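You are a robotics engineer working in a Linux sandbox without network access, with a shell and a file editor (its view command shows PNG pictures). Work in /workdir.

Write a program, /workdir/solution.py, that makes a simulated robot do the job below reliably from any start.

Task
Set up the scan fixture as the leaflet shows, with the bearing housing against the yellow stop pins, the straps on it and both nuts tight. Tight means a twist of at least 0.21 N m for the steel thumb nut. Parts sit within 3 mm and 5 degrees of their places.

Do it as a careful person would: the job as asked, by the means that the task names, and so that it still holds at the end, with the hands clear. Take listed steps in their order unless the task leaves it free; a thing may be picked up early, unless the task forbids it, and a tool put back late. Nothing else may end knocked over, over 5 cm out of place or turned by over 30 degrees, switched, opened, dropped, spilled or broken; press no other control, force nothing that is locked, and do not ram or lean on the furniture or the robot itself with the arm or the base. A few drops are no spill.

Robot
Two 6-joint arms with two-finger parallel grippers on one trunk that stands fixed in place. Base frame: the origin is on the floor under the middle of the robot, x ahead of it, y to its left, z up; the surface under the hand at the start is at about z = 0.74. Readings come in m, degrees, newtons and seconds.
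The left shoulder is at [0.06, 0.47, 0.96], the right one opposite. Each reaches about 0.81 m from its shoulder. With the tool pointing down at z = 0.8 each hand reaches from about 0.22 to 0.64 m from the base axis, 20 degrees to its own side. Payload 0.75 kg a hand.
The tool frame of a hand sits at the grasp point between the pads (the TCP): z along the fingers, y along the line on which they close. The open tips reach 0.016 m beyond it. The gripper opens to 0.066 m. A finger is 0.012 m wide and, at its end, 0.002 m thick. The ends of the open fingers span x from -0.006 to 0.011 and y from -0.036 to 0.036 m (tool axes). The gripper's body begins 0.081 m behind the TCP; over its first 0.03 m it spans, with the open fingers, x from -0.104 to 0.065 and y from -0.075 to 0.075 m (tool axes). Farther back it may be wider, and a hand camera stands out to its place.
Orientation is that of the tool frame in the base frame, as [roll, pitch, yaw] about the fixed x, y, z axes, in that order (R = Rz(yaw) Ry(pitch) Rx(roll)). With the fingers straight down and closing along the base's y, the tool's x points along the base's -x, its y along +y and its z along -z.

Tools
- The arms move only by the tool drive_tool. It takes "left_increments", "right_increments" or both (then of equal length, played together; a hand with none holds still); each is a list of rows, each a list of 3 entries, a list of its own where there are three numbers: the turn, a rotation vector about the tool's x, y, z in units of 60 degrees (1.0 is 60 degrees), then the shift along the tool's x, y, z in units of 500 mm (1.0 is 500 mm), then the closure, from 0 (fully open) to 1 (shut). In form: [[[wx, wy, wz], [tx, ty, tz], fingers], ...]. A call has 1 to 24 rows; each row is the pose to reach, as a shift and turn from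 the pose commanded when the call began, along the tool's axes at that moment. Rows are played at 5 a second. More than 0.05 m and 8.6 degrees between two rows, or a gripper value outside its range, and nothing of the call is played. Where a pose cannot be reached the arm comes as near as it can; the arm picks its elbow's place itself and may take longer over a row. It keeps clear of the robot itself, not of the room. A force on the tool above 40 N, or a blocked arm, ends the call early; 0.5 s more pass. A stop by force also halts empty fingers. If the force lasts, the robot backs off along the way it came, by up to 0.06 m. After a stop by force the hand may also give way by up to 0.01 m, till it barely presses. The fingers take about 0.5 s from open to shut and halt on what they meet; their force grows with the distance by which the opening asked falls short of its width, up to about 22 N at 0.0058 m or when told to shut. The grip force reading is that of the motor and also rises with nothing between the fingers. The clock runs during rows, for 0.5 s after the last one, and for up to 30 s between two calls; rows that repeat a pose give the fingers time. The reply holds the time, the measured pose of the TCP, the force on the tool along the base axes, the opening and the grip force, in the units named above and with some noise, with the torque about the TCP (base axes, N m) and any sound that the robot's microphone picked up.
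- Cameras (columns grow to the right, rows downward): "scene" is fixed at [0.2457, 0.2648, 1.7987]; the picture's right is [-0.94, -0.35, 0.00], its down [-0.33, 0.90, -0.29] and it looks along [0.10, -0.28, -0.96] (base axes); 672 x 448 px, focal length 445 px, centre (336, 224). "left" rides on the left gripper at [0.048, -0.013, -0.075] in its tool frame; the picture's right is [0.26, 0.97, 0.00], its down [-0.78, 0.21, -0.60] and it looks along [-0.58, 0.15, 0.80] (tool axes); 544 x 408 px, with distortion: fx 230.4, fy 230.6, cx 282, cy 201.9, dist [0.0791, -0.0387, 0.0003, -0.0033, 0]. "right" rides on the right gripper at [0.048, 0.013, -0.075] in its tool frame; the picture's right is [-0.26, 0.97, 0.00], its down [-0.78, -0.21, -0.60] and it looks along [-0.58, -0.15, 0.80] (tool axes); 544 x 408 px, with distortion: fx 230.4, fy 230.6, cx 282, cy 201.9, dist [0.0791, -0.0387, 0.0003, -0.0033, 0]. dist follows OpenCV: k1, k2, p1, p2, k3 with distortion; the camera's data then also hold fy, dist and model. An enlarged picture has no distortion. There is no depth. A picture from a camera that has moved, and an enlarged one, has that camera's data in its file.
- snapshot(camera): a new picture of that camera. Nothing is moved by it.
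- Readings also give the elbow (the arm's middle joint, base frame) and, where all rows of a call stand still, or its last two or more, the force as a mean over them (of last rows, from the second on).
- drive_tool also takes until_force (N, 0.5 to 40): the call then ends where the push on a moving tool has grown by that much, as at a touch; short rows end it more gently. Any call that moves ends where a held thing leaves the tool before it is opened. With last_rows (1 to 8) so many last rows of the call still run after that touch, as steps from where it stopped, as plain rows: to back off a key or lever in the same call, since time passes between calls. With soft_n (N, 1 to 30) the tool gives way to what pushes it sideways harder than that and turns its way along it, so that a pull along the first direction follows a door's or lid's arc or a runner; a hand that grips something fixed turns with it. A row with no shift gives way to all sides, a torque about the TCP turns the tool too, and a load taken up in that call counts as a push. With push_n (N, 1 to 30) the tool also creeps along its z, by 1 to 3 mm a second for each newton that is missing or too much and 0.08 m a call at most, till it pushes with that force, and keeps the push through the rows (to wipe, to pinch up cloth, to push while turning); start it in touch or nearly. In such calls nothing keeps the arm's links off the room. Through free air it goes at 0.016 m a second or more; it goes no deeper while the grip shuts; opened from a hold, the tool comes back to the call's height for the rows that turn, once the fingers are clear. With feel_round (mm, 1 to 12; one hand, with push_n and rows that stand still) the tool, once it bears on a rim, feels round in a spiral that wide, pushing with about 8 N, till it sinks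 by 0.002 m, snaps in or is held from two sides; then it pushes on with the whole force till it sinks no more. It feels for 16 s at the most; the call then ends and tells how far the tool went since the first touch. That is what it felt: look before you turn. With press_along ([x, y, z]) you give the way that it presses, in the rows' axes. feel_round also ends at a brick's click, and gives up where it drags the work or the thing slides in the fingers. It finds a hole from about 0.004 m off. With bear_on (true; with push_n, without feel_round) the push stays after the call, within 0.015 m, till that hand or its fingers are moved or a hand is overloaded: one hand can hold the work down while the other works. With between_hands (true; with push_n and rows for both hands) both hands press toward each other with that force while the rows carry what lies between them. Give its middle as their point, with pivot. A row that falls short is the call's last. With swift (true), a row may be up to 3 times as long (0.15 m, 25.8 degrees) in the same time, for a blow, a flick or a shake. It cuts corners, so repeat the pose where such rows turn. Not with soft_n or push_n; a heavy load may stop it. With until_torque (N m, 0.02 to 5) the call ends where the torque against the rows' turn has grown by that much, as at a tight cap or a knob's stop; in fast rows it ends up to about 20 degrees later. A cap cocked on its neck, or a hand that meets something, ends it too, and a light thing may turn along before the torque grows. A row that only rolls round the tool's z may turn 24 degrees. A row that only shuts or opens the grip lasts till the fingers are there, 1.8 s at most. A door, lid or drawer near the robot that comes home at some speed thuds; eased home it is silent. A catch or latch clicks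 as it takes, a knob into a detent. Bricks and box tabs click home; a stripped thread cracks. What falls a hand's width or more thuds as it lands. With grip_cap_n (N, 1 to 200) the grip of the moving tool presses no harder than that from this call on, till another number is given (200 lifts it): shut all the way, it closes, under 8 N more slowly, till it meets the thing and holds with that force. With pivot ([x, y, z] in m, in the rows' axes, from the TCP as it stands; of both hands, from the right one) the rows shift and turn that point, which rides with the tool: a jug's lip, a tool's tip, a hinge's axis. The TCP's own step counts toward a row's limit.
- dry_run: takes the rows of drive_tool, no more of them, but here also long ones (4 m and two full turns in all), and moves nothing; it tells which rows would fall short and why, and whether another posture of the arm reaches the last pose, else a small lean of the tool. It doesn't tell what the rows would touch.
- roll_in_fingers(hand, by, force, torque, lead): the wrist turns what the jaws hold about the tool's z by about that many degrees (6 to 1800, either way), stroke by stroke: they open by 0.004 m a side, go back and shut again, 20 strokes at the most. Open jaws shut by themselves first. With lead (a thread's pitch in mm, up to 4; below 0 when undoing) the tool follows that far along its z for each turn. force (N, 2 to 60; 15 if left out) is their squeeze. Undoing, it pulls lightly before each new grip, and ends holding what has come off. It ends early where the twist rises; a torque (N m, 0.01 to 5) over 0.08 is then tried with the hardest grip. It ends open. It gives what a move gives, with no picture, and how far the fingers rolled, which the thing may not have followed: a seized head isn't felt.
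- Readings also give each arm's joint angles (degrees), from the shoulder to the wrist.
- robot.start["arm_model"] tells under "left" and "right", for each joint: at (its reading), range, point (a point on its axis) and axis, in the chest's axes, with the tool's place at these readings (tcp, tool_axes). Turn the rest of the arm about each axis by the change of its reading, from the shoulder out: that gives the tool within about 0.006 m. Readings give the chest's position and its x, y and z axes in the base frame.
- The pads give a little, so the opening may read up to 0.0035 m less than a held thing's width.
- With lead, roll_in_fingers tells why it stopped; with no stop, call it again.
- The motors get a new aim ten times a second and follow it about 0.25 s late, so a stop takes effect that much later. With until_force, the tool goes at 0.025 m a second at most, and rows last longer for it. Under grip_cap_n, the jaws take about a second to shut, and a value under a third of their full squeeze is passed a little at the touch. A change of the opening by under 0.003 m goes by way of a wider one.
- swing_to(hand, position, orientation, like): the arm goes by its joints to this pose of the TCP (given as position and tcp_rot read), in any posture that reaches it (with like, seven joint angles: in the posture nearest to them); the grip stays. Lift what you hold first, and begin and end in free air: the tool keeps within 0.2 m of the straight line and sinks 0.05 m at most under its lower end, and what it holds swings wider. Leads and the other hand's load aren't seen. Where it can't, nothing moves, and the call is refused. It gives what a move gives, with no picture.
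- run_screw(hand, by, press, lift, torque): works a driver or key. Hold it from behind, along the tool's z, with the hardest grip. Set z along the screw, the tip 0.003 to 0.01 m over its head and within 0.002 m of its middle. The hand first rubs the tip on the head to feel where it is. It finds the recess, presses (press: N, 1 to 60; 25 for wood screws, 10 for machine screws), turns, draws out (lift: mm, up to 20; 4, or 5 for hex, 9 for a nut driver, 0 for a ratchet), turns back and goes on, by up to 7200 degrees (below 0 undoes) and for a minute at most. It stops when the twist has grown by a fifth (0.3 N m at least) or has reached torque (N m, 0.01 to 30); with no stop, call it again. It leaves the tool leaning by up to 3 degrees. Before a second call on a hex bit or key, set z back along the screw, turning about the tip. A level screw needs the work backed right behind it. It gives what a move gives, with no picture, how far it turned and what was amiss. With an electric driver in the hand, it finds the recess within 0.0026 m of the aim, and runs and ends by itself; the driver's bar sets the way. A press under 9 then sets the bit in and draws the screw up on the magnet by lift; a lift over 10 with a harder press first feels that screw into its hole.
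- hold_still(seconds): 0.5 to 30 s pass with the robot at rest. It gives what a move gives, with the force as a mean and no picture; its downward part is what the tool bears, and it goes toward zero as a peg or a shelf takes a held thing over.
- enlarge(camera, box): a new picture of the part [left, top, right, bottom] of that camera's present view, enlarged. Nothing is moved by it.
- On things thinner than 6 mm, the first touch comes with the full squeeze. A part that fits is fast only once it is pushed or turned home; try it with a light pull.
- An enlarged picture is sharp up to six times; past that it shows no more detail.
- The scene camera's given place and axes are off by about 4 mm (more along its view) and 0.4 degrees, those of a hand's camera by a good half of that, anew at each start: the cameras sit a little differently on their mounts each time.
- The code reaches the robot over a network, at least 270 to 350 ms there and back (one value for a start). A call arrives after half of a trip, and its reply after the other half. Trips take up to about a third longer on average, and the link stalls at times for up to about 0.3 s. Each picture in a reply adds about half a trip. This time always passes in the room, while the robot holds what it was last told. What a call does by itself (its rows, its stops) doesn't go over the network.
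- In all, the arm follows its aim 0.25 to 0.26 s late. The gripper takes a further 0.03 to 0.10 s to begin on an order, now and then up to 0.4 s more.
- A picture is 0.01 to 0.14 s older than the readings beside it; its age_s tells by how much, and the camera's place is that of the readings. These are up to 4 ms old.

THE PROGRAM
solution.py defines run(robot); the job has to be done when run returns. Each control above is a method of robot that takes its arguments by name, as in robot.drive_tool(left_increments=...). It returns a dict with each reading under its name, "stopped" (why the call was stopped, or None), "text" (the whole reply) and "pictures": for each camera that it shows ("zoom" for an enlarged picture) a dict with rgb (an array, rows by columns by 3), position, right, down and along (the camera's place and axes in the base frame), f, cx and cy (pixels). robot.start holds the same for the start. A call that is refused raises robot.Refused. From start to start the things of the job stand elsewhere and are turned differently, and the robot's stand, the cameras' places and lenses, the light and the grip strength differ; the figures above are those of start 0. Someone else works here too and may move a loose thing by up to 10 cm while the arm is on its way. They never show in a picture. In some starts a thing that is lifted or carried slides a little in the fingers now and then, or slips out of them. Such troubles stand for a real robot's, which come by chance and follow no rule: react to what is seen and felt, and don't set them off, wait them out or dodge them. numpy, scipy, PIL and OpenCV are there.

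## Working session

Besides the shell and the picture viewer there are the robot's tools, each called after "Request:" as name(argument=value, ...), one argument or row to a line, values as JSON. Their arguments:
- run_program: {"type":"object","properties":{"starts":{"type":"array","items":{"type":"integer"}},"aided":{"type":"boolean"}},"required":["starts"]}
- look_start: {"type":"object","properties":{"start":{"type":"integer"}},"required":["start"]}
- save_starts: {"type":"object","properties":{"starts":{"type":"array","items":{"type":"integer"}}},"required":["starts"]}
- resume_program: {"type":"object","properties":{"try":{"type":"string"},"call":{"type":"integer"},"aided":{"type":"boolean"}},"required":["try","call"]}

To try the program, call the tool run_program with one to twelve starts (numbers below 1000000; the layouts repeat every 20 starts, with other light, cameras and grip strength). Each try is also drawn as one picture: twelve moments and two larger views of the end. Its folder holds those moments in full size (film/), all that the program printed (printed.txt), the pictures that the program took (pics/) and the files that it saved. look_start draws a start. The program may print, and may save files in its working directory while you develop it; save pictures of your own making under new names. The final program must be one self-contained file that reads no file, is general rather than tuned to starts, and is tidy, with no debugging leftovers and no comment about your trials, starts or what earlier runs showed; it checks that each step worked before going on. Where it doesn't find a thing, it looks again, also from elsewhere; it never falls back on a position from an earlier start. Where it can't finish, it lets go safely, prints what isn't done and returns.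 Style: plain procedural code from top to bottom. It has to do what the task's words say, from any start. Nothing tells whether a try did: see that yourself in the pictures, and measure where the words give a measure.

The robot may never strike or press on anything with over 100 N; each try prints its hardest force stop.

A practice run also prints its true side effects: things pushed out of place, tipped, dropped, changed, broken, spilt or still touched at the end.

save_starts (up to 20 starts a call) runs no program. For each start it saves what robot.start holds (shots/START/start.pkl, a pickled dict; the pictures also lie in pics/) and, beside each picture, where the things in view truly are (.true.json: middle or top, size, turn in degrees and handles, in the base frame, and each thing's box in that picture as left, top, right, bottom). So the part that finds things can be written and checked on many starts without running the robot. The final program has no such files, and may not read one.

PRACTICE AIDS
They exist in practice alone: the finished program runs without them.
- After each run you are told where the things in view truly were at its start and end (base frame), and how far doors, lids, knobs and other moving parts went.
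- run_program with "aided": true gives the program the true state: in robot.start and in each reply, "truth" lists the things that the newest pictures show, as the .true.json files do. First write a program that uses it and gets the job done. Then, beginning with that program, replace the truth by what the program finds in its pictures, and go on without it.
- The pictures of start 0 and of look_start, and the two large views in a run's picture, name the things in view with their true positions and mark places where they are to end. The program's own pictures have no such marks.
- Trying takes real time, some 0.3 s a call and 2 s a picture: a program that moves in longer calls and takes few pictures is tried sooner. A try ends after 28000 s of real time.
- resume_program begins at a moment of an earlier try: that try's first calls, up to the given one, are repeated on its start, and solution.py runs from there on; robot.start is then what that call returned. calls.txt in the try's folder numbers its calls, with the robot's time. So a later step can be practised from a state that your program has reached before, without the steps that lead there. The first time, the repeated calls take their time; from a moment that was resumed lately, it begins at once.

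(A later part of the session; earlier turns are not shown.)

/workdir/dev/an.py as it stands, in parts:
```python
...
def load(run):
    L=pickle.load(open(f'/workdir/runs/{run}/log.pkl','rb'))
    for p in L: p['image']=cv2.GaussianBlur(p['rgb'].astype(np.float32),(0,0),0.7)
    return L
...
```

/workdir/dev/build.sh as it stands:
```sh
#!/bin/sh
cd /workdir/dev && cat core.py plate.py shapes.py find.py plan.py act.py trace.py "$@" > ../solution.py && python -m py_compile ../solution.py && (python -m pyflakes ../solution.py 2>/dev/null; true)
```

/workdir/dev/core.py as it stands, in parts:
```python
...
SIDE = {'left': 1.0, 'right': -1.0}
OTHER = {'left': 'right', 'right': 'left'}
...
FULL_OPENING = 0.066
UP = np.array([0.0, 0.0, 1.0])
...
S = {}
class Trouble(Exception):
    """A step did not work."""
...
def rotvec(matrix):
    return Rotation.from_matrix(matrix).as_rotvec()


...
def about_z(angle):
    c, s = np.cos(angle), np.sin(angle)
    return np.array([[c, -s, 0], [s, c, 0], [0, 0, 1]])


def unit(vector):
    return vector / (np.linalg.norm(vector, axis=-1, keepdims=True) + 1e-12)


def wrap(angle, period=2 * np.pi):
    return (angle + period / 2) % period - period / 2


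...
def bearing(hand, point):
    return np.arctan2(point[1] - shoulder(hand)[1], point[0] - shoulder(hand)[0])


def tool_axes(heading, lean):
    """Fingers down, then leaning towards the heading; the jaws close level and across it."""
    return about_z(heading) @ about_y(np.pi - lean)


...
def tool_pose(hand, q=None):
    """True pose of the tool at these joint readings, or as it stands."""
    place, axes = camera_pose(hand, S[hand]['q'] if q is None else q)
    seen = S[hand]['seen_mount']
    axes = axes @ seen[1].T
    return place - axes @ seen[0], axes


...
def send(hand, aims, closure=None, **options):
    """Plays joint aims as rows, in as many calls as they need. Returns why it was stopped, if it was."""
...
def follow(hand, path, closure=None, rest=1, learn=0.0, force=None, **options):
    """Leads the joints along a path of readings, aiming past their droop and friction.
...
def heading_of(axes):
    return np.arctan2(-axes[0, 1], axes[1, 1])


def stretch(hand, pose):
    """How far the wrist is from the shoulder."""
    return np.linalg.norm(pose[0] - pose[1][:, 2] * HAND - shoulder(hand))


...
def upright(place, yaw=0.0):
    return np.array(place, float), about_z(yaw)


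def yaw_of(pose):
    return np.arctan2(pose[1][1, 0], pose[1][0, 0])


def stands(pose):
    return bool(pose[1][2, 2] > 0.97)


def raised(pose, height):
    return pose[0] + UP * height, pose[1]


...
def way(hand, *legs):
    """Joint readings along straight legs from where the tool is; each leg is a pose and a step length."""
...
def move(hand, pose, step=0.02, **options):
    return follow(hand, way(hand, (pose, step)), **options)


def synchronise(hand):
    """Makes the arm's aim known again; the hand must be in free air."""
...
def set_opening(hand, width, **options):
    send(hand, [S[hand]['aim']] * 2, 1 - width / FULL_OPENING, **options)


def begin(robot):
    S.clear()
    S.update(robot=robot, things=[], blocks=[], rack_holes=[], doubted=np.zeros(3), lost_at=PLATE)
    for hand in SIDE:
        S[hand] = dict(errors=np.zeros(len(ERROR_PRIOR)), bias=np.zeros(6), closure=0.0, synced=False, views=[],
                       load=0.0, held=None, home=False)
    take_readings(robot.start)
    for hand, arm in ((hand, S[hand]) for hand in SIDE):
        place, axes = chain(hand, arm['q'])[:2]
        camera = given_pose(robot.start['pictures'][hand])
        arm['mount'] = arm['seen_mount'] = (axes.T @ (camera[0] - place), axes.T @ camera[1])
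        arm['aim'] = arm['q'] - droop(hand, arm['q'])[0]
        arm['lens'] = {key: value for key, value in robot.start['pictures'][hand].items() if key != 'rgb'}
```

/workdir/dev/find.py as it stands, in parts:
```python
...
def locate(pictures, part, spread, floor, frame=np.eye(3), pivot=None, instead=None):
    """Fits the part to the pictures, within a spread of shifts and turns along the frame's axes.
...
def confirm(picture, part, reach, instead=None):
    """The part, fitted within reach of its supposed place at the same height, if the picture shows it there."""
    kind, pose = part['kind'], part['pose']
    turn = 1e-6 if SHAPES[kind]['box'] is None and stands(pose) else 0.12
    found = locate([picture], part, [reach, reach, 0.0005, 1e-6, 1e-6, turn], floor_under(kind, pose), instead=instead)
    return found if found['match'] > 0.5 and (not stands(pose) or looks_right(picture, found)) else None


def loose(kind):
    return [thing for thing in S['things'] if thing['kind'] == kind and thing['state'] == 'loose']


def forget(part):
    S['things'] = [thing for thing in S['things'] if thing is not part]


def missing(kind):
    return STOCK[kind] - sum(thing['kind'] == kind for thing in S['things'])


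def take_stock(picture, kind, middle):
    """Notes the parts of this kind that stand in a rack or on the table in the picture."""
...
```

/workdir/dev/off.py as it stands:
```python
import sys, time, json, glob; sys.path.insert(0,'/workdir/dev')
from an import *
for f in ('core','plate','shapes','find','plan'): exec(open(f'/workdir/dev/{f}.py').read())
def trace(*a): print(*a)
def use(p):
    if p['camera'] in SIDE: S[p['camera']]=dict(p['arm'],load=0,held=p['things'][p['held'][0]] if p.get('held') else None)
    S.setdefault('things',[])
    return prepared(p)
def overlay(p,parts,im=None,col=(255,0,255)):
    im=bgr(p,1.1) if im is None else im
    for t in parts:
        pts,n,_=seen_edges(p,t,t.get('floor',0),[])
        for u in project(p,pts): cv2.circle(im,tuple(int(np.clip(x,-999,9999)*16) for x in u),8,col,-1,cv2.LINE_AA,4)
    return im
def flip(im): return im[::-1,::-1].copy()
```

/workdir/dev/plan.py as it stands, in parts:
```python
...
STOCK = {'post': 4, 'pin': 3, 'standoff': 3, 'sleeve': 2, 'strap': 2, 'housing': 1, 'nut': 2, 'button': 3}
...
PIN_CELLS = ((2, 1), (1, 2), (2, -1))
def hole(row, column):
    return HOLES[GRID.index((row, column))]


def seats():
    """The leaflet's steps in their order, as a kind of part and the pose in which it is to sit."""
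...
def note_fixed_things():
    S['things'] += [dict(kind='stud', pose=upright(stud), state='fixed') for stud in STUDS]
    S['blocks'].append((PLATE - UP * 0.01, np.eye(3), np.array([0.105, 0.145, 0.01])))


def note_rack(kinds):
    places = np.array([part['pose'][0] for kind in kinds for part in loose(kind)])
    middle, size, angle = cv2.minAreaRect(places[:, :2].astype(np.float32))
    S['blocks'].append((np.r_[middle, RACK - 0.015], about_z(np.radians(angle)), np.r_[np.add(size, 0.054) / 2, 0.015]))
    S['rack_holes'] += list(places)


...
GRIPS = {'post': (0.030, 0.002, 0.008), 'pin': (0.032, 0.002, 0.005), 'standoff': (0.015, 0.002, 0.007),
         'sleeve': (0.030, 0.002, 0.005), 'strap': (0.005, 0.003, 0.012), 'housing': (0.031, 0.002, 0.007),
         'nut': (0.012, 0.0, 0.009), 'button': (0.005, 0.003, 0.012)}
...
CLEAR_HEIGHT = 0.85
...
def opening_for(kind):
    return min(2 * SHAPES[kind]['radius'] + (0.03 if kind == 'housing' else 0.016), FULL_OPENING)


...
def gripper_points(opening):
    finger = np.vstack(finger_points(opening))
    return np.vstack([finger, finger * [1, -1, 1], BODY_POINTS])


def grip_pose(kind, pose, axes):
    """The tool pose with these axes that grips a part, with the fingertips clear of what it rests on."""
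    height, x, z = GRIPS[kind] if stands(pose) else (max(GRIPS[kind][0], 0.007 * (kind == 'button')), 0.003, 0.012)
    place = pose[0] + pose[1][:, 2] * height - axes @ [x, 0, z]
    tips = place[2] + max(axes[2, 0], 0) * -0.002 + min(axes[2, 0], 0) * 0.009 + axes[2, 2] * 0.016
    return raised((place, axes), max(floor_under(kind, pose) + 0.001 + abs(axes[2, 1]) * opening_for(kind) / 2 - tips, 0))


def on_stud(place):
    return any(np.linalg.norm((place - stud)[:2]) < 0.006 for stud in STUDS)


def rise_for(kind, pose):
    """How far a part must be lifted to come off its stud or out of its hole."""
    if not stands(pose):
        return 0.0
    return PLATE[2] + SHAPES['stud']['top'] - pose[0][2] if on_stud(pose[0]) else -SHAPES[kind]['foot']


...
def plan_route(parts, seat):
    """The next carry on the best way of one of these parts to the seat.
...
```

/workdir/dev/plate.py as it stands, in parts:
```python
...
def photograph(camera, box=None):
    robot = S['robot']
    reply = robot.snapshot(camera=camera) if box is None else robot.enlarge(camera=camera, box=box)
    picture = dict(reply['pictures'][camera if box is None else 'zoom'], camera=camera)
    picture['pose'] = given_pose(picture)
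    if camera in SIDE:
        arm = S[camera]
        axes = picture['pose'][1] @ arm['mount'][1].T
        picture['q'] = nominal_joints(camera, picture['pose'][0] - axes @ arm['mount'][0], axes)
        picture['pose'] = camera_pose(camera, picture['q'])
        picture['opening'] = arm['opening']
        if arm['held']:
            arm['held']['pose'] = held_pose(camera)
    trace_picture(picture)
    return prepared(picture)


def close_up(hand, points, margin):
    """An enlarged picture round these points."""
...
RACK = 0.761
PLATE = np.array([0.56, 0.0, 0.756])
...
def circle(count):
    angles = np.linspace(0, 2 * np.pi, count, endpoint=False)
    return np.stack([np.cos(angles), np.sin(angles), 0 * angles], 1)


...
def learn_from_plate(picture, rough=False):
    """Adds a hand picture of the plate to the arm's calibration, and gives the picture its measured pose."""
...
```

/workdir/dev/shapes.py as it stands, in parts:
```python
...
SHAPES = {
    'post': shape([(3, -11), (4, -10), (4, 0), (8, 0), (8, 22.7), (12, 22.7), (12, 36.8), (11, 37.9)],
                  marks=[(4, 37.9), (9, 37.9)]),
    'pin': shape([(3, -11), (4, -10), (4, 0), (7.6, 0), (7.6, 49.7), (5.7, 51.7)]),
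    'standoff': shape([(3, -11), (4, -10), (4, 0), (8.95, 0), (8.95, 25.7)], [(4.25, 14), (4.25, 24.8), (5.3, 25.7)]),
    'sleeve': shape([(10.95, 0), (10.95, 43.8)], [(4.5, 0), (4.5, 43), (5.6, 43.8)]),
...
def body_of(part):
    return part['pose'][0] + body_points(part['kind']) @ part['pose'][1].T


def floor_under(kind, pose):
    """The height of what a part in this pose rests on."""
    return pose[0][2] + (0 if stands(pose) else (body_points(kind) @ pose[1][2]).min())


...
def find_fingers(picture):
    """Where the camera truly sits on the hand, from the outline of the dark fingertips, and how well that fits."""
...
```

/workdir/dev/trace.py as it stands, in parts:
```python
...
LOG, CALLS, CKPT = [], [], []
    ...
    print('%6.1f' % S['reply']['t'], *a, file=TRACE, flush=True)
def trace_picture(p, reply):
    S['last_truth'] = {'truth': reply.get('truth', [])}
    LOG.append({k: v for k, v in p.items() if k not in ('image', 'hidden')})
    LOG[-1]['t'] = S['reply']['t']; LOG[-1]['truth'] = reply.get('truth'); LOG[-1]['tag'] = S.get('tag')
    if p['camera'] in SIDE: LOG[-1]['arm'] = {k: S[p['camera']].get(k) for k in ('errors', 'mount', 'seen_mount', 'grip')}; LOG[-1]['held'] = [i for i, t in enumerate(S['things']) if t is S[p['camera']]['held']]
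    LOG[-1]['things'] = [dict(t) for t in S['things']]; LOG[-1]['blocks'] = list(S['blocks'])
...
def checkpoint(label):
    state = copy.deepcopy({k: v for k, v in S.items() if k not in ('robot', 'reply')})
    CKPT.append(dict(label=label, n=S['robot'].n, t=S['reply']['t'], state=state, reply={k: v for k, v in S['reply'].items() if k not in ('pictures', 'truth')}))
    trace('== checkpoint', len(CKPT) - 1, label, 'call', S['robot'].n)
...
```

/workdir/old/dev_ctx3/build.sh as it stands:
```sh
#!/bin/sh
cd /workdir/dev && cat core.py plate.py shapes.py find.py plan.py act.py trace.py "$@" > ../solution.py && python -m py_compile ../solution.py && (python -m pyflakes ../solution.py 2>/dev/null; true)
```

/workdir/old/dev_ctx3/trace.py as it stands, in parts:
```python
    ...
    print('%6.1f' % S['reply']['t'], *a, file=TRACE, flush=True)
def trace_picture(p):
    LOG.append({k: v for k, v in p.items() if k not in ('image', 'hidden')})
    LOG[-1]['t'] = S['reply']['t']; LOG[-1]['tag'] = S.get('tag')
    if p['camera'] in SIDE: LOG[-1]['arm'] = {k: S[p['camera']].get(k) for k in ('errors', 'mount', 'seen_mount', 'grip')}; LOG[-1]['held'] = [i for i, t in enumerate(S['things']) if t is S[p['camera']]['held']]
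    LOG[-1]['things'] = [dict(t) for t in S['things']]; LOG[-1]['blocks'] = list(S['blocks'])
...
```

```bash
cd /workdir; grep -c "def " dev/plan.py dev/find.py dev/core.py; grep -n "def confirm\|def locate\|def stands\|def floor_under" dev/*.py
cat > dev/act.py <<'E'


# ---------------------------------------------------------------- going about and looking

CALIBRATION_VIEWS = ((0.44, 0.12, 0.92, 0, 0), (0.50, 0.12, 0.89, -25, 3), (0.54, 0.03, 0.89, 0, 32),
                     (0.60, 0.12, 0.89, -10, 28), (0.42, 0.03, 0.88, 40, 10), (0.45, 0.28, 0.90, -30, 10))
SURVEY_SPOTS = {'left': ((0.40, 0.21), (0.50, 0.27), (0.62, 0.28), (0.40, 0.34), (0.46, 0.12), (0.55, 0.42), (0.32, 0.1)),
                'right': ((0.38, -0.26), (0.50, -0.26), (0.62, -0.24), (0.57, -0.40), (0.66, -0.14), (0.70, -0.34),
                          (0.43, -0.42), (0.44, -0.14), (0.30, -0.33), (0.34, -0.05))}
SUPPLIES = {'left': ('standoff', 'button', 'housing'), 'right': ('post', 'pin', 'sleeve', 'strap', 'nut')}


def nearest_hand(place):
    return 'left' if place[1] >= 0 else 'right'


def held_pose(hand):
    place, axes = tool_pose(hand)
    return place + axes @ S[hand]['grip'][0], axes @ S[hand]['grip'][1]


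def note_grip(hand, pose):
    place, axes = tool_pose(hand)
    S[hand]['grip'] = (pose[0] - place) @ axes, axes.T @ pose[1]
    S[hand]['held']['pose'] = pose


def above_all(hand, pose):
    """The pose, raised until the hand and what it holds clear everything on the table."""
    points = gripper_points(FULL_OPENING)
    if S[hand]['held']:
        points = np.vstack([points, body_of(dict(S[hand]['held'], pose=S[hand]['grip']))])
    return raised(pose, max(CLEAR_HEIGHT - pose[0][2] - (points @ pose[1].T)[:, 2].min(), 0))


def fly(hand, pose, opening=None):
    """Takes the hand up, across and down to a pose."""
    arm = S[hand]
    for _ in range(3):
        if not arm['synced']:
            move(hand, above_all(hand, tool_pose(hand)))
            synchronise(hand)
        if opening is not None and abs(arm['opening'] - opening) > 0.002 and tool_pose(hand)[0][2] < CLEAR_HEIGHT:
            move(hand, above_all(hand, tool_pose(hand)))
        legs = (above_all(hand, tool_pose(hand)), 0.02), (above_all(hand, pose), 0.04), (pose, 0.015)
        if not follow(hand, way(hand, *legs), None if opening is None else 1 - opening / FULL_OPENING, learn=0.3):
            return
    raise Trouble('the %s arm is blocked' % hand)


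def go_home(hand):
    if not S[hand]['home']:
        fly(hand, (np.array([0.3, 0.42 * SIDE[hand], 1.0]), tool_axes(0, 0)))
        S[hand]['home'] = True


def travel(hand, pose, opening=None):
    """Takes the hand to a pose over the table, with the other hand out of the way."""
    go_home(OTHER[hand])
    S[hand]['home'] = False
    fly(hand, pose, opening)


def calibrate_fingers(hand):
    fits = []
    for x, y, turn in ((0.3, 0.42, 0), (0.3, 0.42, -0.7), (0.3, 0.3, 0.5), (0.36, 0.42, 1.2)):
        fly(hand, (np.array([x, y * SIDE[hand], 1.0]), tool_axes(turn * SIDE[hand], 0)), FULL_OPENING)
        fits.append(find_fingers(photograph(hand, [130, 80, 430, 305])))
        trace('fingers', hand, round(fits[-1][0], 2), (S[hand]['mount'][0] - fits[-1][1][0]) * 1000)
        if fits[-1][0] > 0.52:
            break
    S[hand]['seen_mount'] = max(fits, key=lambda fit: fit[0])[1]
    S[hand]['home'] = len(fits) < 3


def calibrate(hand):
    side = SIDE[hand]
    for x, y, z, turn, lean in CALIBRATION_VIEWS * 2:
        place = np.array([x, y * side, z])
        travel(hand, (place, tool_axes(bearing(hand, place) + np.radians(turn) * side, np.radians(lean))))
        learn_from_plate(photograph(hand), rough=True)
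        if len(S[hand]['views']) == len(CALIBRATION_VIEWS):
            return
    if len(S[hand]['views']) < 3:
        raise Trouble('the %s camera does not find the hole plate' % hand)


def face(hand, spot, turn, least_lean, distance):
    """Turns the hand's camera to a spot, from this far off and with the hand turned so far from its bearing."""
    offset, axes = S[hand]['mount']
    ray = axes @ unit(np.array([0, -0.4, 1]))
    for share, lean in itertools.product((1, 0.6, 0.3), np.radians(np.arange(least_lean, 45, 2))):
        tool = tool_axes(bearing(hand, spot) + turn * share, lean)
        pose = above_all(hand, (spot - tool @ (offset + ray * distance), tool))
        if stretch(hand, pose) < 0.595:
            break
    travel(hand, pose, FULL_OPENING)


def views_of(hand, points, margin):
    """Enlarged pictures of these points from three sides."""
    pictures = []
    for turn, lean in ((-1.0, 12), (1.0, 12), (0, -12)):
        face(hand, points.mean(0), turn * SIDE[hand], lean, 0.19)
        pictures.append(close_up(hand, points, margin))
    return pictures


def look_over(hand, spot, kinds, turn=0.0):
    """Looks down on a spot of the table and takes stock of these kinds of part round it."""
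    spot = np.r_[spot[:2], RACK]
    face(hand, spot, turn, -12, 0.26)
    for box in ([0, 0, 300, 225], [244, 0, 544, 225], [130, 110, 430, 335]):
        picture = photograph(hand, box)
        for kind in kinds:
            if kind != 'housing':
                take_stock(picture, kind, spot)
    if 'housing' in kinds:
        take_stock(photograph(hand), 'housing', spot)


def survey(hand, kinds, turns=(0, 0.5, -0.5)):
    """Looks over one side of the table until all parts of these kinds are found."""
    for turn, spot in itertools.product(turns, SURVEY_SPOTS[hand]):
        if any(missing(kind) for kind in kinds):
            look_over(hand, spot, kinds, turn)


def find_again(kind):
    """Looks for the parts of this kind that are not where they were."""
    place = S['lost_at']
    look_over(nearest_hand(place), place, [kind])
    survey(nearest_hand(place), [kind], (0,))


def lose(part):
    S['lost_at'] = part['pose'][0]
    forget(part)


# ---------------------------------------------------------------- taking parts

def settle(hand, pose, across, height, tries):
    """Corrects the tool's place until it is within these distances, across and in height. Returns what is left."""
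    miss = tool_pose(hand)[0] - pose[0]
    for _ in range(tries):
        trace('   miss', miss * 1000)
        if np.hypot(*miss[:2]) < across and abs(miss[2]) < height:
            break
        move(hand, pose, 0.004, learn=0.3)
        miss = tool_pose(hand)[0] - pose[0]
    return miss


def shut_on(hand, kind):
    """Shuts the jaws. Returns whether they stand as they do with such a part between them."""
    send(hand, [S[hand]['aim']], 1.0)
    trace('   shut', round(S[hand]['opening'] * 1000, 1))
    return -0.005 < S[hand]['opening'] - 2 * SHAPES[kind]['radius'] < 0.004


def release(hand, kind):
    """Lets go without a jerk and lifts the hand straight off."""
    pose = tool_pose(hand)
    S[hand].update(held=None, load=0.0)
    if kind == 'housing':
        set_opening(hand, opening_for(kind))
    else:
        follow(hand, [S[hand]['q']], 1 - opening_for(kind) / FULL_OPENING, rest=3)
    move(hand, raised(pose, 0.04), 0.008)


def hover(hand, part, axes):
    pose = grip_pose(part['kind'], part['pose'], axes)
    travel(hand, raised(pose, max(body_of(part)[:, 2].max() + 0.028 - pose[0][2], 0.035)), opening_for(part['kind']))


def grasp(hand, part, axes):
    """Goes down on the part and grips it. Returns whether it is between the fingers."""
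    kind, pose = part['kind'], grip_pose(part['kind'], part['pose'], axes)
    follow(hand, way(hand, (raised(pose, 0.02), 0.01), (pose, 0.005)), learn=0.3)
    if settle(hand, pose, 0.0018, 0.0011, 4)[2] > 0.004 or not shut_on(hand, kind):
        trace('   no grip', (tool_pose(hand)[0] - pose[0]) * 1000)
        release(hand, kind)
        return False
    S[hand].update(held=part, load=0.4 * (kind == 'housing'))
    place, axes = tool_pose(hand)
    note_grip(hand, (part['pose'][0] - axes[:, 1] * ((part['pose'][0] - place) @ axes[:, 1]), part['pose'][1]))
    return True


def take(hand, part, axes):
    """Looks at the part from close by, grips it and lifts it free. Returns whether that has worked."""
    kind, (place, turned) = part['kind'], part['pose']
    hover(hand, part, axes)
    found = confirm(close_up(hand, body_of(part), 0.012), part, 0.008)
    if not found and np.linalg.norm(place - S['doubted']) > 0.004:
        trace('not there', kind)
        S['doubted'] = place
        lose(part)
        return False
    part.update(found or {})
    trace('take', hand, kind, 'lean %.0f' % np.degrees(np.arccos(-axes[2, 2])), 'at', place * 1000, 'moved', (part['pose'][0] - place) * 1000, round(part['match'], 2))
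    if not grasp(hand, part, part['pose'][1] @ turned.T @ axes):
        return False
    move(hand, raised(tool_pose(hand), rise_for(kind, part['pose']) + 0.012), 0.005)
    return True


def look_at_held(hand, floor=0.0):
    """Measures how the part sits in the fingers."""
    part = S[hand]['held']
    part['pose'] = held_pose(hand)
    picture = close_up(hand, body_of(part), 0.012)
    place, axes = tool_pose(hand)
    pivot, level = place + axes[:, 2] * GRIPS[part['kind']][2], about_z(heading_of(axes))
    boxy = SHAPES[part['kind']]['box'] is not None
    found = dict(part, match=0.4)
    for slide, tilt, swivel in ((0.002, 0.04, 0.06), (0.004, 0.1, 0.3), (0.012, 0.12, 0.15), (0.008, 0.5, 0.3)):
        spread = [slide, 0.0015, slide, 0.01, tilt, swivel if boxy else 0.003]
        fitted = locate([picture], part, spread, floor, level, pivot)
        trace('   in hand', (fitted['pose'][0] - part['pose'][0]) @ level * 1000, np.degrees(rotvec(fitted['pose'][1] @ part['pose'][1].T) @ level), round(fitted['match'], 2))
        if fitted['match'] > found['match'] + 0.08:
            found = fitted
        if found['match'] > 0.7:
            break
    note_grip(hand, found['pose'])


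# ---------------------------------------------------------------- setting parts

def tool_for(hand, pose, like):
    """The tool pose that gives the held part this pose; for a round part, the one with axes most like the given."""
    offset, axes = S[hand]['grip']
    tool = pose[1] @ axes.T
    if SHAPES[S[hand]['held']['kind']]['box'] is None:
        tool = Rotation.align_vectors(pose[1][:, 2], like @ axes[:, 2])[0].as_matrix() @ like
    return pose[0] - tool @ offset, tool


def offsets(kind, pose, seat):
    """How far a pose is from a seat: across, in height, and in angle."""
    angle = np.arccos(np.clip(pose[1][:, 2] @ seat[1][:, 2], -1, 1))
    if SHAPES[kind]['box'] is not None:
        angle = max(angle, abs(wrap(yaw_of(pose) - yaw_of(seat), np.pi / 2 if kind == 'housing' else 2 * np.pi)))
    return np.array([np.linalg.norm((pose[0] - seat[0])[:2]), pose[0][2] - seat[0][2], angle])


def sits(part, seat):
    return part['match'] > 0.5 and (offsets(part['kind'], part['pose'], seat) < [0.003, 0.0025, np.radians(3.2)]).all()


def thread(hand, seat, like, shift):
    """Feeds the held part into its hole or over its stud. Returns whether it has gone in."""
    entry = raised(seat, rise_for(S[hand]['held']['kind'], seat))
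    pose = tool_for(hand, (entry[0] + shift, entry[1]), like)
    move(hand, raised(pose, 0.004), 0.003, learn=0.3)
    settle(hand, raised(pose, 0.004), 0.0009, 0.003, 2)
    move(hand, raised(pose, -0.003), 0.0012, force=-2 * UP)
    trace('   fed', (held_pose(hand)[0] - entry[0]) * 1000, S['reply'][hand + '_ft_force'])
    return held_pose(hand)[0][2] - entry[0][2] < -0.0025


def press_home(hand, seat, like, forces):
    """Pushes the held part down on its seat, harder if it does not get there."""
    for force in forces:
        move(hand, raised(tool_for(hand, seat, like), -0.0005), 0.004, force=-force * UP)
        trace('   pressed', (held_pose(hand)[0] - seat[0]) * 1000, S['reply'][hand + '_ft_force'])
        if held_pose(hand)[0][2] - seat[0][2] < 0.0015:
            return


def insert(hand, seat, like):
    """Puts the held part into its hole or over its stud, and sees that it is there before it is let go."""
    kind = S[hand]['held']['kind']
    rise = rise_for(kind, seat)
    shifts = [np.zeros(3)] * 3 + list(circle(6)[[0, 3, 1, 4, 2, 5]] * 0.0012) + list(circle(4) * 0.0022)
    for attempt, shift in enumerate(shifts):
        if thread(hand, seat, like, shift):
            if kind != 'nut':
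                press_home(hand, seat, like, (5, 10))
            look_at_held(hand, seat[0][2])
            trace('   held off', offsets(kind, held_pose(hand), seat) * [1000, 1000, 57.3])
            if (offsets(kind, held_pose(hand), seat) < [0.004, max(rise - 0.003, 0.004), 0.2]).all():
                return level_out(hand, seat, like)
        elif attempt % 3 != 1:
            continue
        move(hand, tool_for(hand, raised(seat, rise + 0.006), like), 0.003)
        look_at_held(hand)
    raise Trouble('the %s does not go in' % kind)


def level_out(hand, seat, like):
    """Corrects what is left of the turn and the height of a part that is on its seat and still held."""
    kind = S[hand]['held']['kind']
    for _ in range(3):
        _, height, angle = offsets(kind, held_pose(hand), seat)
        if kind == 'nut' or (height < 0.002 and (kind != 'strap' or angle < np.radians(2))):
            return
        move(hand, tool_for(hand, raised(seat, 0.003), like), 0.003)
        press_home(hand, seat, like, (5, 10))
        look_at_held(hand, seat[0][2])


def inspect(hand, part, pose):
    """Measures a part that was let go in this pose, from more sides if it doesn't seem to be there."""
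    kind = part['kind']
    part['pose'] = pose
    rise = rise_for(kind, pose)
    swivel = 1e-6 if SHAPES[kind]['box'] is None and stands(pose) else 0.15
    spread = [0.0015, 0.0015, 0.004, 0.04, 0.04, swivel] if rise else [0.006, 0.006, 0.0005, 1e-6, 1e-6, swivel]
    found = locate([close_up(hand, body_of(part), 0.008)], part, spread, floor_under(kind, pose))
    trace('   sits', (found['pose'][0] - pose[0]) * 1000, np.degrees(rotvec(found['pose'][1] @ pose[1].T)), round(found['match'], 2))
    if not (sits(found, pose) if rise else found['match'] > 0.6):
        pictures = views_of(hand, body_of(part), 0.015)
        spread = [0.002, 0.002, 0.004, 0.08, 0.08, 2 * swivel] if rise else [0.008, 0.008, 0.003, 0.2, 0.2, 2 * swivel]
        found = max((locate(pictures, dict(part, pose=raised(pose, height)), spread, floor_under(kind, pose), instead=part)
                     for height in np.arange(0, rise + 0.001, 0.006)), key=lambda fit: fit['match'])
        trace('   SITS AGAIN', (found['pose'][0] - pose[0]) * 1000, np.degrees(rotvec(found['pose'][1] @ pose[1].T)), round(found['match'], 2))
    part.update(found, pose=pose if rise and sits(found, pose) else found['pose'])
    if found['match'] < 0.5:
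        lose(part)


def set_down(hand, end, like):
    """Carries the held part to its end, puts it there and looks at the result."""
    part = S[hand]['held']
    kind, rise = part['kind'], rise_for(part['kind'], end)
    if kind == 'housing':
        return set_housing(hand, end)
    travel(hand, tool_for(hand, raised(end, rise + 0.018), like))
    learn_from_plate(photograph(hand))
    look_at_held(hand)
    if rise:
        insert(hand, end, like)
    else:
        press_home(hand, end, like, (1.5, 3))
    if kind == 'nut' and on_stud(end[0]):
        return screw_on(hand, end)
    release(hand, kind)
    inspect(hand, part, end)


# ---------------------------------------------------------------- the housing

def pin_gaps(pose):
    """How far the housing's flange in this pose is from each stop pin; below zero it leans on the pin."""
    pins = (np.array([hole(*cell) for cell in PIN_CELLS]) - pose[0]) @ pose[1]
    return np.abs(pins[:, :2]).max(1) - SHAPES['housing']['box'][1, 0] - SHAPES['pin']['radius']


def against_pins(pose, slack):
    return (np.abs(pin_gaps(pose) + 0.0006) < slack).all()


def lower_housing(hand, seat):
    """Sets the held housing down against the pins, anew until the readings show it there; dragging would tip the rests."""
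    aim = np.zeros(3)
    for attempt in range(14):
        pose = tool_for(hand, upright(seat[0] + [aim[0], aim[1], 0], yaw_of(seat) + aim[2]), None)
        legs = (raised(tool_pose(hand), 0.004), 0.002), (raised(pose, 0.005), 0.002), (raised(pose, -0.001), 0.0015)
        follow(hand, way(hand, *legs[attempt == 0:]), force=-4 * UP)
        held = held_pose(hand)
        trace('   hop', (held[0] - seat[0]) * 1000, round(np.degrees(yaw_of(held) - yaw_of(seat)), 2), pin_gaps(held) * 1000, S['reply'][hand + '_ft_force'])
        if against_pins(held, 0.0005 + 0.00005 * attempt):
            break
        aim -= 0.5 * np.r_[(held[0] - seat[0])[:2], wrap(yaw_of(held) - yaw_of(seat))]
        aim = np.clip(aim, [-0.004, -0.004, -0.04], [0.003, 0.003, 0.04])
    return held


def measure_housing(hand, part):
    """Fits the housing to pictures from above, each placed by the plate's marks round it."""
    pictures = []
    for turn in (-0.5, 0.5):
        face(hand, part['pose'][0] + [0.02, 0.02, 0], turn, -12, 0.22)
        pictures.append(photograph(hand))
        learn_from_plate(pictures[-1])
    part.update(locate(pictures, part, [0.004, 0.004, 0.0003, 1e-6, 1e-6, 0.05], part['pose'][0][2]))
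    trace('   housing', part['pose'][0] * 1000, round(np.degrees(yaw_of(part['pose'])), 2), pin_gaps(part['pose']) * 1000, round(part['match'], 2), truth_of(hand, 'housing'))


def set_housing(hand, seat):
    """Puts the held housing on the buttons and against the pins, and sets it again until the pictures show it there."""
    part = S[hand]['held']
    short = seat[0] - [0.006, 0.006, 0], seat[1]
    travel(hand, tool_for(hand, raised(short, 0.04), None))
    look_at_held(hand)
    move(hand, tool_for(hand, raised(short, 0.025), None), 0.005, learn=0.3)
    move(hand, tool_for(hand, short, None), 0.003, force=-2 * UP)
    trace('   down', (held_pose(hand)[0] - short[0]) * 1000)
    axes, error = tool_pose(hand)[1], np.zeros(3)
    for attempt in range(6):
        believed = lower_housing(hand, seat)
        release(hand, 'housing')
        part['pose'] = upright(np.r_[believed[0][:2] + error[:2], seat[0][2]], yaw_of(believed))
        measure_housing(hand, part)
        if part['match'] < 0.5:
            return lose(part)
        if against_pins(part['pose'], 0.0008 + 0.0001 * attempt):
            return part.update(state='set')
        error += 0.6 * (part['pose'][0] - believed[0]) * [1, 1, 0] * (attempt > 0)
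        hover(hand, part, axes)
        if not grasp(hand, part, axes):
            return
        note_grip(hand, (held_pose(hand)[0] + error, held_pose(hand)[1]))
    raise Trouble('the housing does not come to lie against the pins')


# ---------------------------------------------------------------- the nuts

NUT_GRIP = 0.022
NUT_OPENING = 0.042
STROKE = 2.6
EDGE_GRIP = 0.0045
TIGHT = 0.40


def roll_to(hand, angle, rest=0, **options):
    """Turns the wrist alone until its joint's aim is this angle."""
    return send(hand, [np.r_[S[hand]['aim'][:5], angle]] * (1 + rest), **options)


def twist(hand):
    """The torque with which the hand turns clockwise."""
    return S['reply'][hand + '_wrist_torque'][2]


def grip_nut(hand, seat, angle, aside=0.0):
    """Grips the nut with the wrist's joint at this angle, and its axis on the stud or so far aside along the pads."""
    axes = tool_axes(bearing(hand, seat[0]) + SIDE[hand] * angle, 0)
    pose = seat[0] + UP * NUT_GRIP + axes[:, 0] * aside, axes
    if not S[hand]['synced'] or np.linalg.norm((tool_pose(hand)[0] - seat[0])[:2]) > 0.004 and abs(S[hand]['q'][5] - angle) > 0.7:
        move(hand, raised(tool_pose(hand), 0.035), 0.01)
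        synchronise(hand)
        follow(hand, way(hand, (raised(pose, 0.035), 0.01), (pose, 0.006)))
    else:
        roll_to(hand, angle)
    settle(hand, pose, 0.0012, 0.002, 4)
    return shut_on(hand, 'nut')


def run_down(hand, seat):
    """Turns the nut stroke by stroke until it resists. Returns whether it was between the fingers."""
    clockwise = -SIDE[hand]
    for _ in range(14):
        if not grip_nut(hand, seat, -clockwise * STROKE):
            return False
        resists = roll_to(hand, clockwise * STROKE, until_torque=0.12) or twist(hand) > 0.22
        trace('   stroke', round(np.degrees(S[hand]['q'][5])), twist(hand), S[hand]['opening'], (tool_pose(hand)[0] - seat[0]) * 1000)
        set_opening(hand, NUT_OPENING)
        if resists:
            break
    return True


def pinch_up(hand, seat):
    """Twists the nut with the pads' edges in its knurl, which holds more than their faces. Returns the most torque."""
    twists = [0.0]
    if grip_nut(hand, seat, 0, EDGE_GRIP):
        while len(twists) < 8 and twists[-1] < TIGHT + 0.05 and S[hand]['opening'] > 0.0245:
            roll_to(hand, S[hand]['aim'][5] - SIDE[hand] * np.radians(4), 1)
            twists.append(twist(hand))
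    trace('   bite', np.array(twists), (seat[0] - tool_pose(hand)[0]) @ tool_pose(hand)[1] * 1000, S['reply'][hand + '_ft_force'], truth_of(hand, 'nut', seat[0]))
    set_opening(hand, NUT_OPENING)
    return max(twists)


def screw_on(hand, seat):
    """Screws the nut that was just put on its stud down, until it has twice borne the torque of a tight nut."""
    nut = S[hand]['held']
    S[hand]['held'], nut['pose'] = None, seat
    follow(hand, [S[hand]['q']], 1 - NUT_OPENING / FULL_OPENING, rest=3)
    move(hand, (seat[0] + UP * NUT_GRIP, tool_axes(heading_of(tool_pose(hand)[1]), 0)), 0.004)
    torques = [0.0]
    while len(torques) < 12 and sum(torque >= TIGHT for torque in torques) < 2:
        if max(torques[-2:]) < 0.2 and not run_down(hand, seat):
            break
        torques.append(pinch_up(hand, seat))
    release(hand, 'nut')
    inspect(hand, nut, seat)
    nut['torque'] = max(torques)
    if nut['match'] > 0.5 and on_stud(nut['pose'][0]) and nut['torque'] < TIGHT - 0.07:
        raise Trouble('the nut does not get tight')


# ---------------------------------------------------------------- the job

def fit(kind, seat):
    """Brings a part of this kind to its seat."""
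    for _ in range(14):
        if missing(kind):
            find_again(kind)
        if not loose(kind):
            break
        if kind == 'housing':
            yaw = yaw_of(loose(kind)[0]['pose'])
            seat = upright(seat[0], yaw - wrap(yaw, np.pi / 2))
        route = plan_route(loose(kind), seat)
        if not route:
            raise Trouble('no hand can grip the %s where it lies' % kind)
        part, hand, take_axes, put_axes, end = route
        try:
            if take(hand, part, take_axes):
                set_down(hand, end, put_axes)
        except Dropped as drop:
            trace('DROPPED', drop, held_pose(hand)[0] * 1000)
            part['pose'] = held_pose(hand)
            release(hand, kind)
            lose(part)
            checkpoint((kind, 'dropped'))
            record_drop(hand, part)
        if part['state'] == 'set' or (kind != 'housing' and part['pose'] is seat and sits(part, seat)):
            part['state'] = 'set'
            return
    raise Trouble('the %s could not be set' % kind)


def prepare():
    """Calibrates both arms and notes where the parts are."""
    note_fixed_things()
    for hand in SIDE:
        calibrate_fingers(hand)
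    for hand in SIDE:
        calibrate(hand)
        survey(hand, SUPPLIES[hand])
        note_rack(SUPPLIES[hand][:2])
E
cat >> dev/trace.py <<'E'
NAMES = {'housing': 'housing', 'nut': 'nut', 'strap': 'strap', 'sleeve': 'sleeve', 'pin': 'stop pin', 'post': 'post', 'standoff': 'standoff', 'button': 'button'}
def truth_of(camera, kind, near=None):
    if 'truth' not in S['robot'].start: return ''
    r = S['robot'].snapshot(camera=camera) if near is not None else S['last_truth']
    return [(t['centre'], t['yaw'], t.get('tilt')) for t in r.get('truth', []) if NAMES[kind] in t['name'] and (near is None or np.linalg.norm(np.subtract(t['centre'], near)[:2]) < 0.012)]
def scene_tiles():
    for box in ([0, 0, 672, 448], [0, 0, 336, 224], [336, 0, 672, 224], [0, 224, 336, 448], [336, 224, 672, 448]):
        photograph('scene', box)
def record_drop(hand, part):
    if 'truth' not in S['robot'].start: return
    tag = S.get('tag'); S['tag'] = 'drop ' + part['kind']
    for h in SIDE: go_home(h)
    photograph('scene', [40, 40, 520, 360]); photograph('scene')
    known = [t['pose'][0] for t in S['things'] if t['kind'] == part['kind']] + S.setdefault('gone', [])
    ts = [t for t in S['last_truth'].get('truth', []) if NAMES[part['kind']] in t['name']]
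    ts = [t for t in ts if min([np.linalg.norm((p - t['centre'])[:2]) for p in known] + [9]) > (0.026 if part['kind'] == 'strap' else 0.008)]
    trace('LIES', part['kind'], 'from', part['pose'][0] * 1000, ts)
    for t in ts[:1]:
        c = np.array(t['centre']); S['gone'].append(c)
        if c[2] > 0.7: views_of(nearest_hand(c), c[None], 0.1 if part['kind'] == 'housing' else 0.055)
    S['tag'] = tag
E
python - <<'E'
p='/workdir/dev/core.py'; s=open(p).read()
s=s.replace("    trace_picture(picture)\n","    trace_picture(picture, reply)\n")
s=s.replace("doubted=np.zeros(3))","doubted=np.zeros(3), lost_at=PLATE)")
open(p,'w').write(s)
p='/workdir/dev/trace.py'; s=open(p).read()
s=s.replace("def trace_picture(p):\n","def trace_picture(p, reply):\n    S['last_truth'] = {'truth': reply.get('truth', [])}\n")
s=s.replace("LOG[-1]['t'] = S['reply']['t'];","LOG[-1]['t'] = S['reply']['t']; LOG[-1]['truth'] = reply.get('truth');")
open(p,'w').write(s)
E
cat > dev/plantest.py <<'E'
exec(open('/workdir/dev/off.py').read())
trace=lambda *a:None
import pickle
def show(route,kind):
    part,h,ta,pa,end=route
    f=lambda a,p:'lean %+.0f off %.0f'%(np.degrees(np.arccos(np.clip(-a[2,2],-1,1)))*np.sign(-a[2,0]),np.degrees(wrap(heading_of(a)-bearing(h,p[0]))))
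    return ' | %s %s -> %s (%d,%d,%d,t%d)'%(h[0],f(ta,part['pose']),f(pa,end),*(end[0][:2]*1000),np.degrees(yaw_of(end)),np.degrees(np.arccos(end[1][2,2])))
def load_state(run):
    S.clear(); S.update(pickle.load(open(f'/workdir/runs/{run}/ckpt.pkl','rb'))[0]['state']); S['rack_holes']=[t['pose'][0] for t in S['things'] if SHAPES[t['kind']]['foot']<0]
if __name__=='__main__':
  for s in sys.argv[1:]:
    load_state(s); print(s)
    for kind,seat in seats():
        out=''; t0=time.time()
        if kind=='housing': seat=upright(seat[0],np.round(yaw_of(loose(kind)[0]['pose'])/(np.pi/2))*np.pi/2)
        for _ in range(3):
            r=plan_route(loose(kind),seat)
            if not r: out+=' NONE'; break
            out+=show(r,kind); t=r[0]; t['pose']=r[4]
            if r[4] is seat: t['state']='set'; break
        print('  %-8s %2.0fs'%(kind,time.time()-t0),out)
E
python dev/plantest.py 012_start0
```

```text
dev/plan.py:18
dev/find.py:18
dev/core.py:32
dev/core.py:251:def stands(pose):
dev/find.py:40:def locate(pictures, part, spread, floor, frame=np.eye(3), pivot=None, instead=None):
dev/find.py:158:def confirm(picture, part, reach, instead=None):
dev/shapes.py:92:def floor_under(kind, pose):
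012_start0
  standoff  0s  | l lean +42 off -20 -> lean +42 off 10 (600,0,0,t0)
  standoff  0s  | l lean +30 off -40 -> lean +30 off 0 (520,-40,0,t0)
  standoff  0s  | l lean +15 off 0 -> lean +15 off 30 (520,40,0,t0)
  button    0s  | l lean +39 off 20 -> lean +39 off 0 (600,0,0,t0)
  button    0s  | l lean +30 off -40 -> lean +30 off 0 (520,-40,0,t0)
  button    0s  | l lean +15 off 30 -> lean +15 off 10 (520,40,0,t0)
  pin       1s  | r lean +3 off 0 -> lean +3 off -10 (480,-80,0,t0) | l lean +42 off 10 -> lean +42 off -10 (640,40,0,t0)
  pin       1s  | r lean +6 off 0 -> lean +6 off 0 (480,-40,0,t0) | l lean +24 off 0 -> lean +24 off 0 (600,80,0,t0)
  pin       0s  | r lean +39 off 30 -> lean +39 off 0 (640,-40,0,t0)
  sleeve    1s  | r lean -0 off 30 -> lean +0 off 0 (380,0,0,t0) | l lean +6 off 0 -> lean +6 off 0 (520,100,0,t0)
  sleeve    0s  | r lean +6 off 0 -> lean +6 off 0 (520,-100,0,t0)
  housing   0s  | l lean +30 off -20 -> lean +30 off -17 (561,1,0,t0)
  strap     4s  | r lean +18 off 46 -> lean +18 off 17 (310,30,-90,t0) | l lean +6 off -30 -> lean +6 off -51 (520,100,-90,t0)
  strap     7s  | r lean +18 off 52 -> lean +18 off 57 (340,-30,-45,t0) | r lean +6 off -103 -> lean +6 off 51 (520,-100,90,t0)
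  nut       0s  | r lean -0 off 0 -> lean +0 off 0 (380,0,0,t0) | l lean +3 off 0 -> lean +3 off 0 (520,100,0,t0)
  nut       0s  | r lean +3 off 0 -> lean +3 off 0 (520,-100,0,t0)
  post      2s  | r lean -0 off 0 -> lean +0 off 0 (480,-120,0,t0) | l lean +45 off 10 -> lean +45 off -20 (640,120,0,t0)
  post      1s  | r lean +42 off -20 -> lean +42 off -10 (480,120,0,t0)
  post      0s  | r lean +27 off 40 -> lean +27 off 0 (640,-120,0,t0)
  post      0s  | r lean +0 off 0 -> lean +0 off 0 (480,-120,0,t0)
```

```bash
cd /workdir; python - <<'E'
p='/workdir/dev/act.py'; s=open(p).read()
a=s.index('def lower_housing'); b=s.index('def measure_housing')
s=s[:a]+'''def lower_housing(hand, seat):
    """Sets the held housing down against the pins, anew until the readings show it there; dragging would tip the rests."""
    aim, level = np.zeros(3), held_pose(hand)[0][2]
    for attempt in range(16):
        pose = tool_for(hand, upright(np.r_[seat[0][:2] + aim[:2], level], yaw_of(seat) + aim[2]), None)
        legs = (raised(tool_pose(hand), 0.005), 0.002), (raised(pose, 0.005), 0.002), (raised(pose, -0.001), 0.0015)
        follow(hand, way(hand, *legs), force=-4 * UP)
        held = held_pose(hand)
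        trace('   hop', (held[0] - seat[0]) * 1000, round(np.degrees(yaw_of(held) - yaw_of(seat)), 2), pin_gaps(held) * 1000, S['reply'][hand + '_ft_force'])
        if held[0][2] > level + 0.004:
            aim[:2] -= 0.002
        elif against_pins(held, 0.0005 + 0.00005 * attempt):
            break
        else:
            aim -= 0.5 * np.r_[(held[0] - seat[0])[:2], wrap(yaw_of(held) - yaw_of(seat))]
        aim = np.clip(aim, [-0.006, -0.006, -0.04], [0.003, 0.003, 0.04])
    return held


'''+s[b:]
s=s.replace("np.r_[believed[0][:2] + error[:2], seat[0][2]]","np.r_[believed[0][:2], seat[0][2]]")
s=s.replace("""    inspect(hand, nut, seat)
    nut['torque'] = max(torques)
    if nut['match'] > 0.5 and on_stud(nut['pose'][0]) and nut['torque'] < TIGHT - 0.07:
        raise Trouble('the nut does not get tight')
""","""    inspect(hand, nut, seat)
    if max(torques) == 0:
        return lose(nut)
    if max(torques) < TIGHT - 0.07 or nut['pose'][0][2] > seat[0][2] + 0.004:
        raise Trouble('the nut does not screw down tight')
    nut['state'] = 'set'
""")
open(p,'w').write(s)
E
ls shots | tr '\n' ' '
cat > dev/e9.py <<'E'
_find = find_again
def find_again(kind):
    _find(kind)
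    if missing(kind): trace('GIVEN UP', kind); STOCK[kind] -= missing(kind)
def which(robot):
    for s in range(20):
        st = pickle.load(open('/workdir/shots/%d/start.pkl' % s, 'rb'))
        if np.allclose(st['left_position'], robot.start['left_position'], atol=3e-4) and np.allclose(st['right_position'], robot.start['right_position'], atol=3e-4) and np.abs(st['pictures']['scene']['rgb'].astype(float) - robot.start['pictures']['scene']['rgb']).mean() < 8: return s
def drop_one(kind, seat, rng):
    route = plan_route(loose(kind), upright(seat[0], np.round(yaw_of(loose(kind)[0]['pose']) / (np.pi / 2)) * np.pi / 2) if kind == 'housing' else seat)
    if not route: return
    part, hand, ta, pa, end = route
    for h in SIDE: go_home(h)
    S['tag'] = 'ref'; photograph('scene', [40, 40, 520, 360]); S['tag'] = kind
    if not take(hand, part, ta): return
    pose = tool_for(hand, raised(end, rise_for(kind, end) + 0.018), pa)
    S[hand]['home'] = False
    path = way(hand, (above_all(hand, tool_pose(hand)), 0.02), (above_all(hand, pose), 0.04))
    k = rng.integers(1, max(len(path) - 1, 2))
    follow(hand, path[:k])
    part['pose'] = held_pose(hand); S[hand].update(held=None, load=0.0)
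    follow(hand, path[k:], 1 - opening_for(kind) / FULL_OPENING)
    forget(part); STOCK[kind] -= 1
    hold = S['robot'].hold_still(seconds=2)
    record_drop(hand, part)
def main(robot):
    start = which(robot)
    begin(robot)
    trace('start', start, os.getcwd())
    prepare()
    rng = np.random.default_rng(start)
    steps = list(enumerate(seats()))
    if start in (1, 3): steps.sort(key=lambda s: s[1][0] == 'housing')
    for index, (kind, seat) in steps:
        S['tag'] = kind
        checkpoint((index, kind))
        try:
            if start in (1, 3) or (start in (5, 6) and index > 11): drop_one(kind, seat, rng)
            else: fit(kind, seat)
        except Trouble as t:
            trace('TROUBLE', t)
            for h in SIDE:
                if S[h]['held']:
                    part = S[h]['held']; forget(part); release(h, kind); STOCK[kind] -= 1
    for hand in SIDE:
        go_home(hand)
    S['tag'] = 'end'; photograph('scene'); trace('END', [(t['name'], t['centre'], t['yaw'], t.get('tilt')) for t in S['last_truth']['truth']])
E
dev/build.sh e9.py; python - <<'E'
import pickle,numpy as np
for s in (1,3,5,6): print(pickle.load(open('/workdir/shots/%d/start.pkl'%s,'rb'))['left_position'])
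E
```

```text
0 1 10 11 12 13 14 15 16 17 18 19 2 3 4 5 6 7 8 9 [0.3436, 0.0814, 0.9834]
[0.3467, 0.067, 1.0108]
[0.3503, 0.0375, 0.9828]
[0.345, 0.0748, 0.9835]
```

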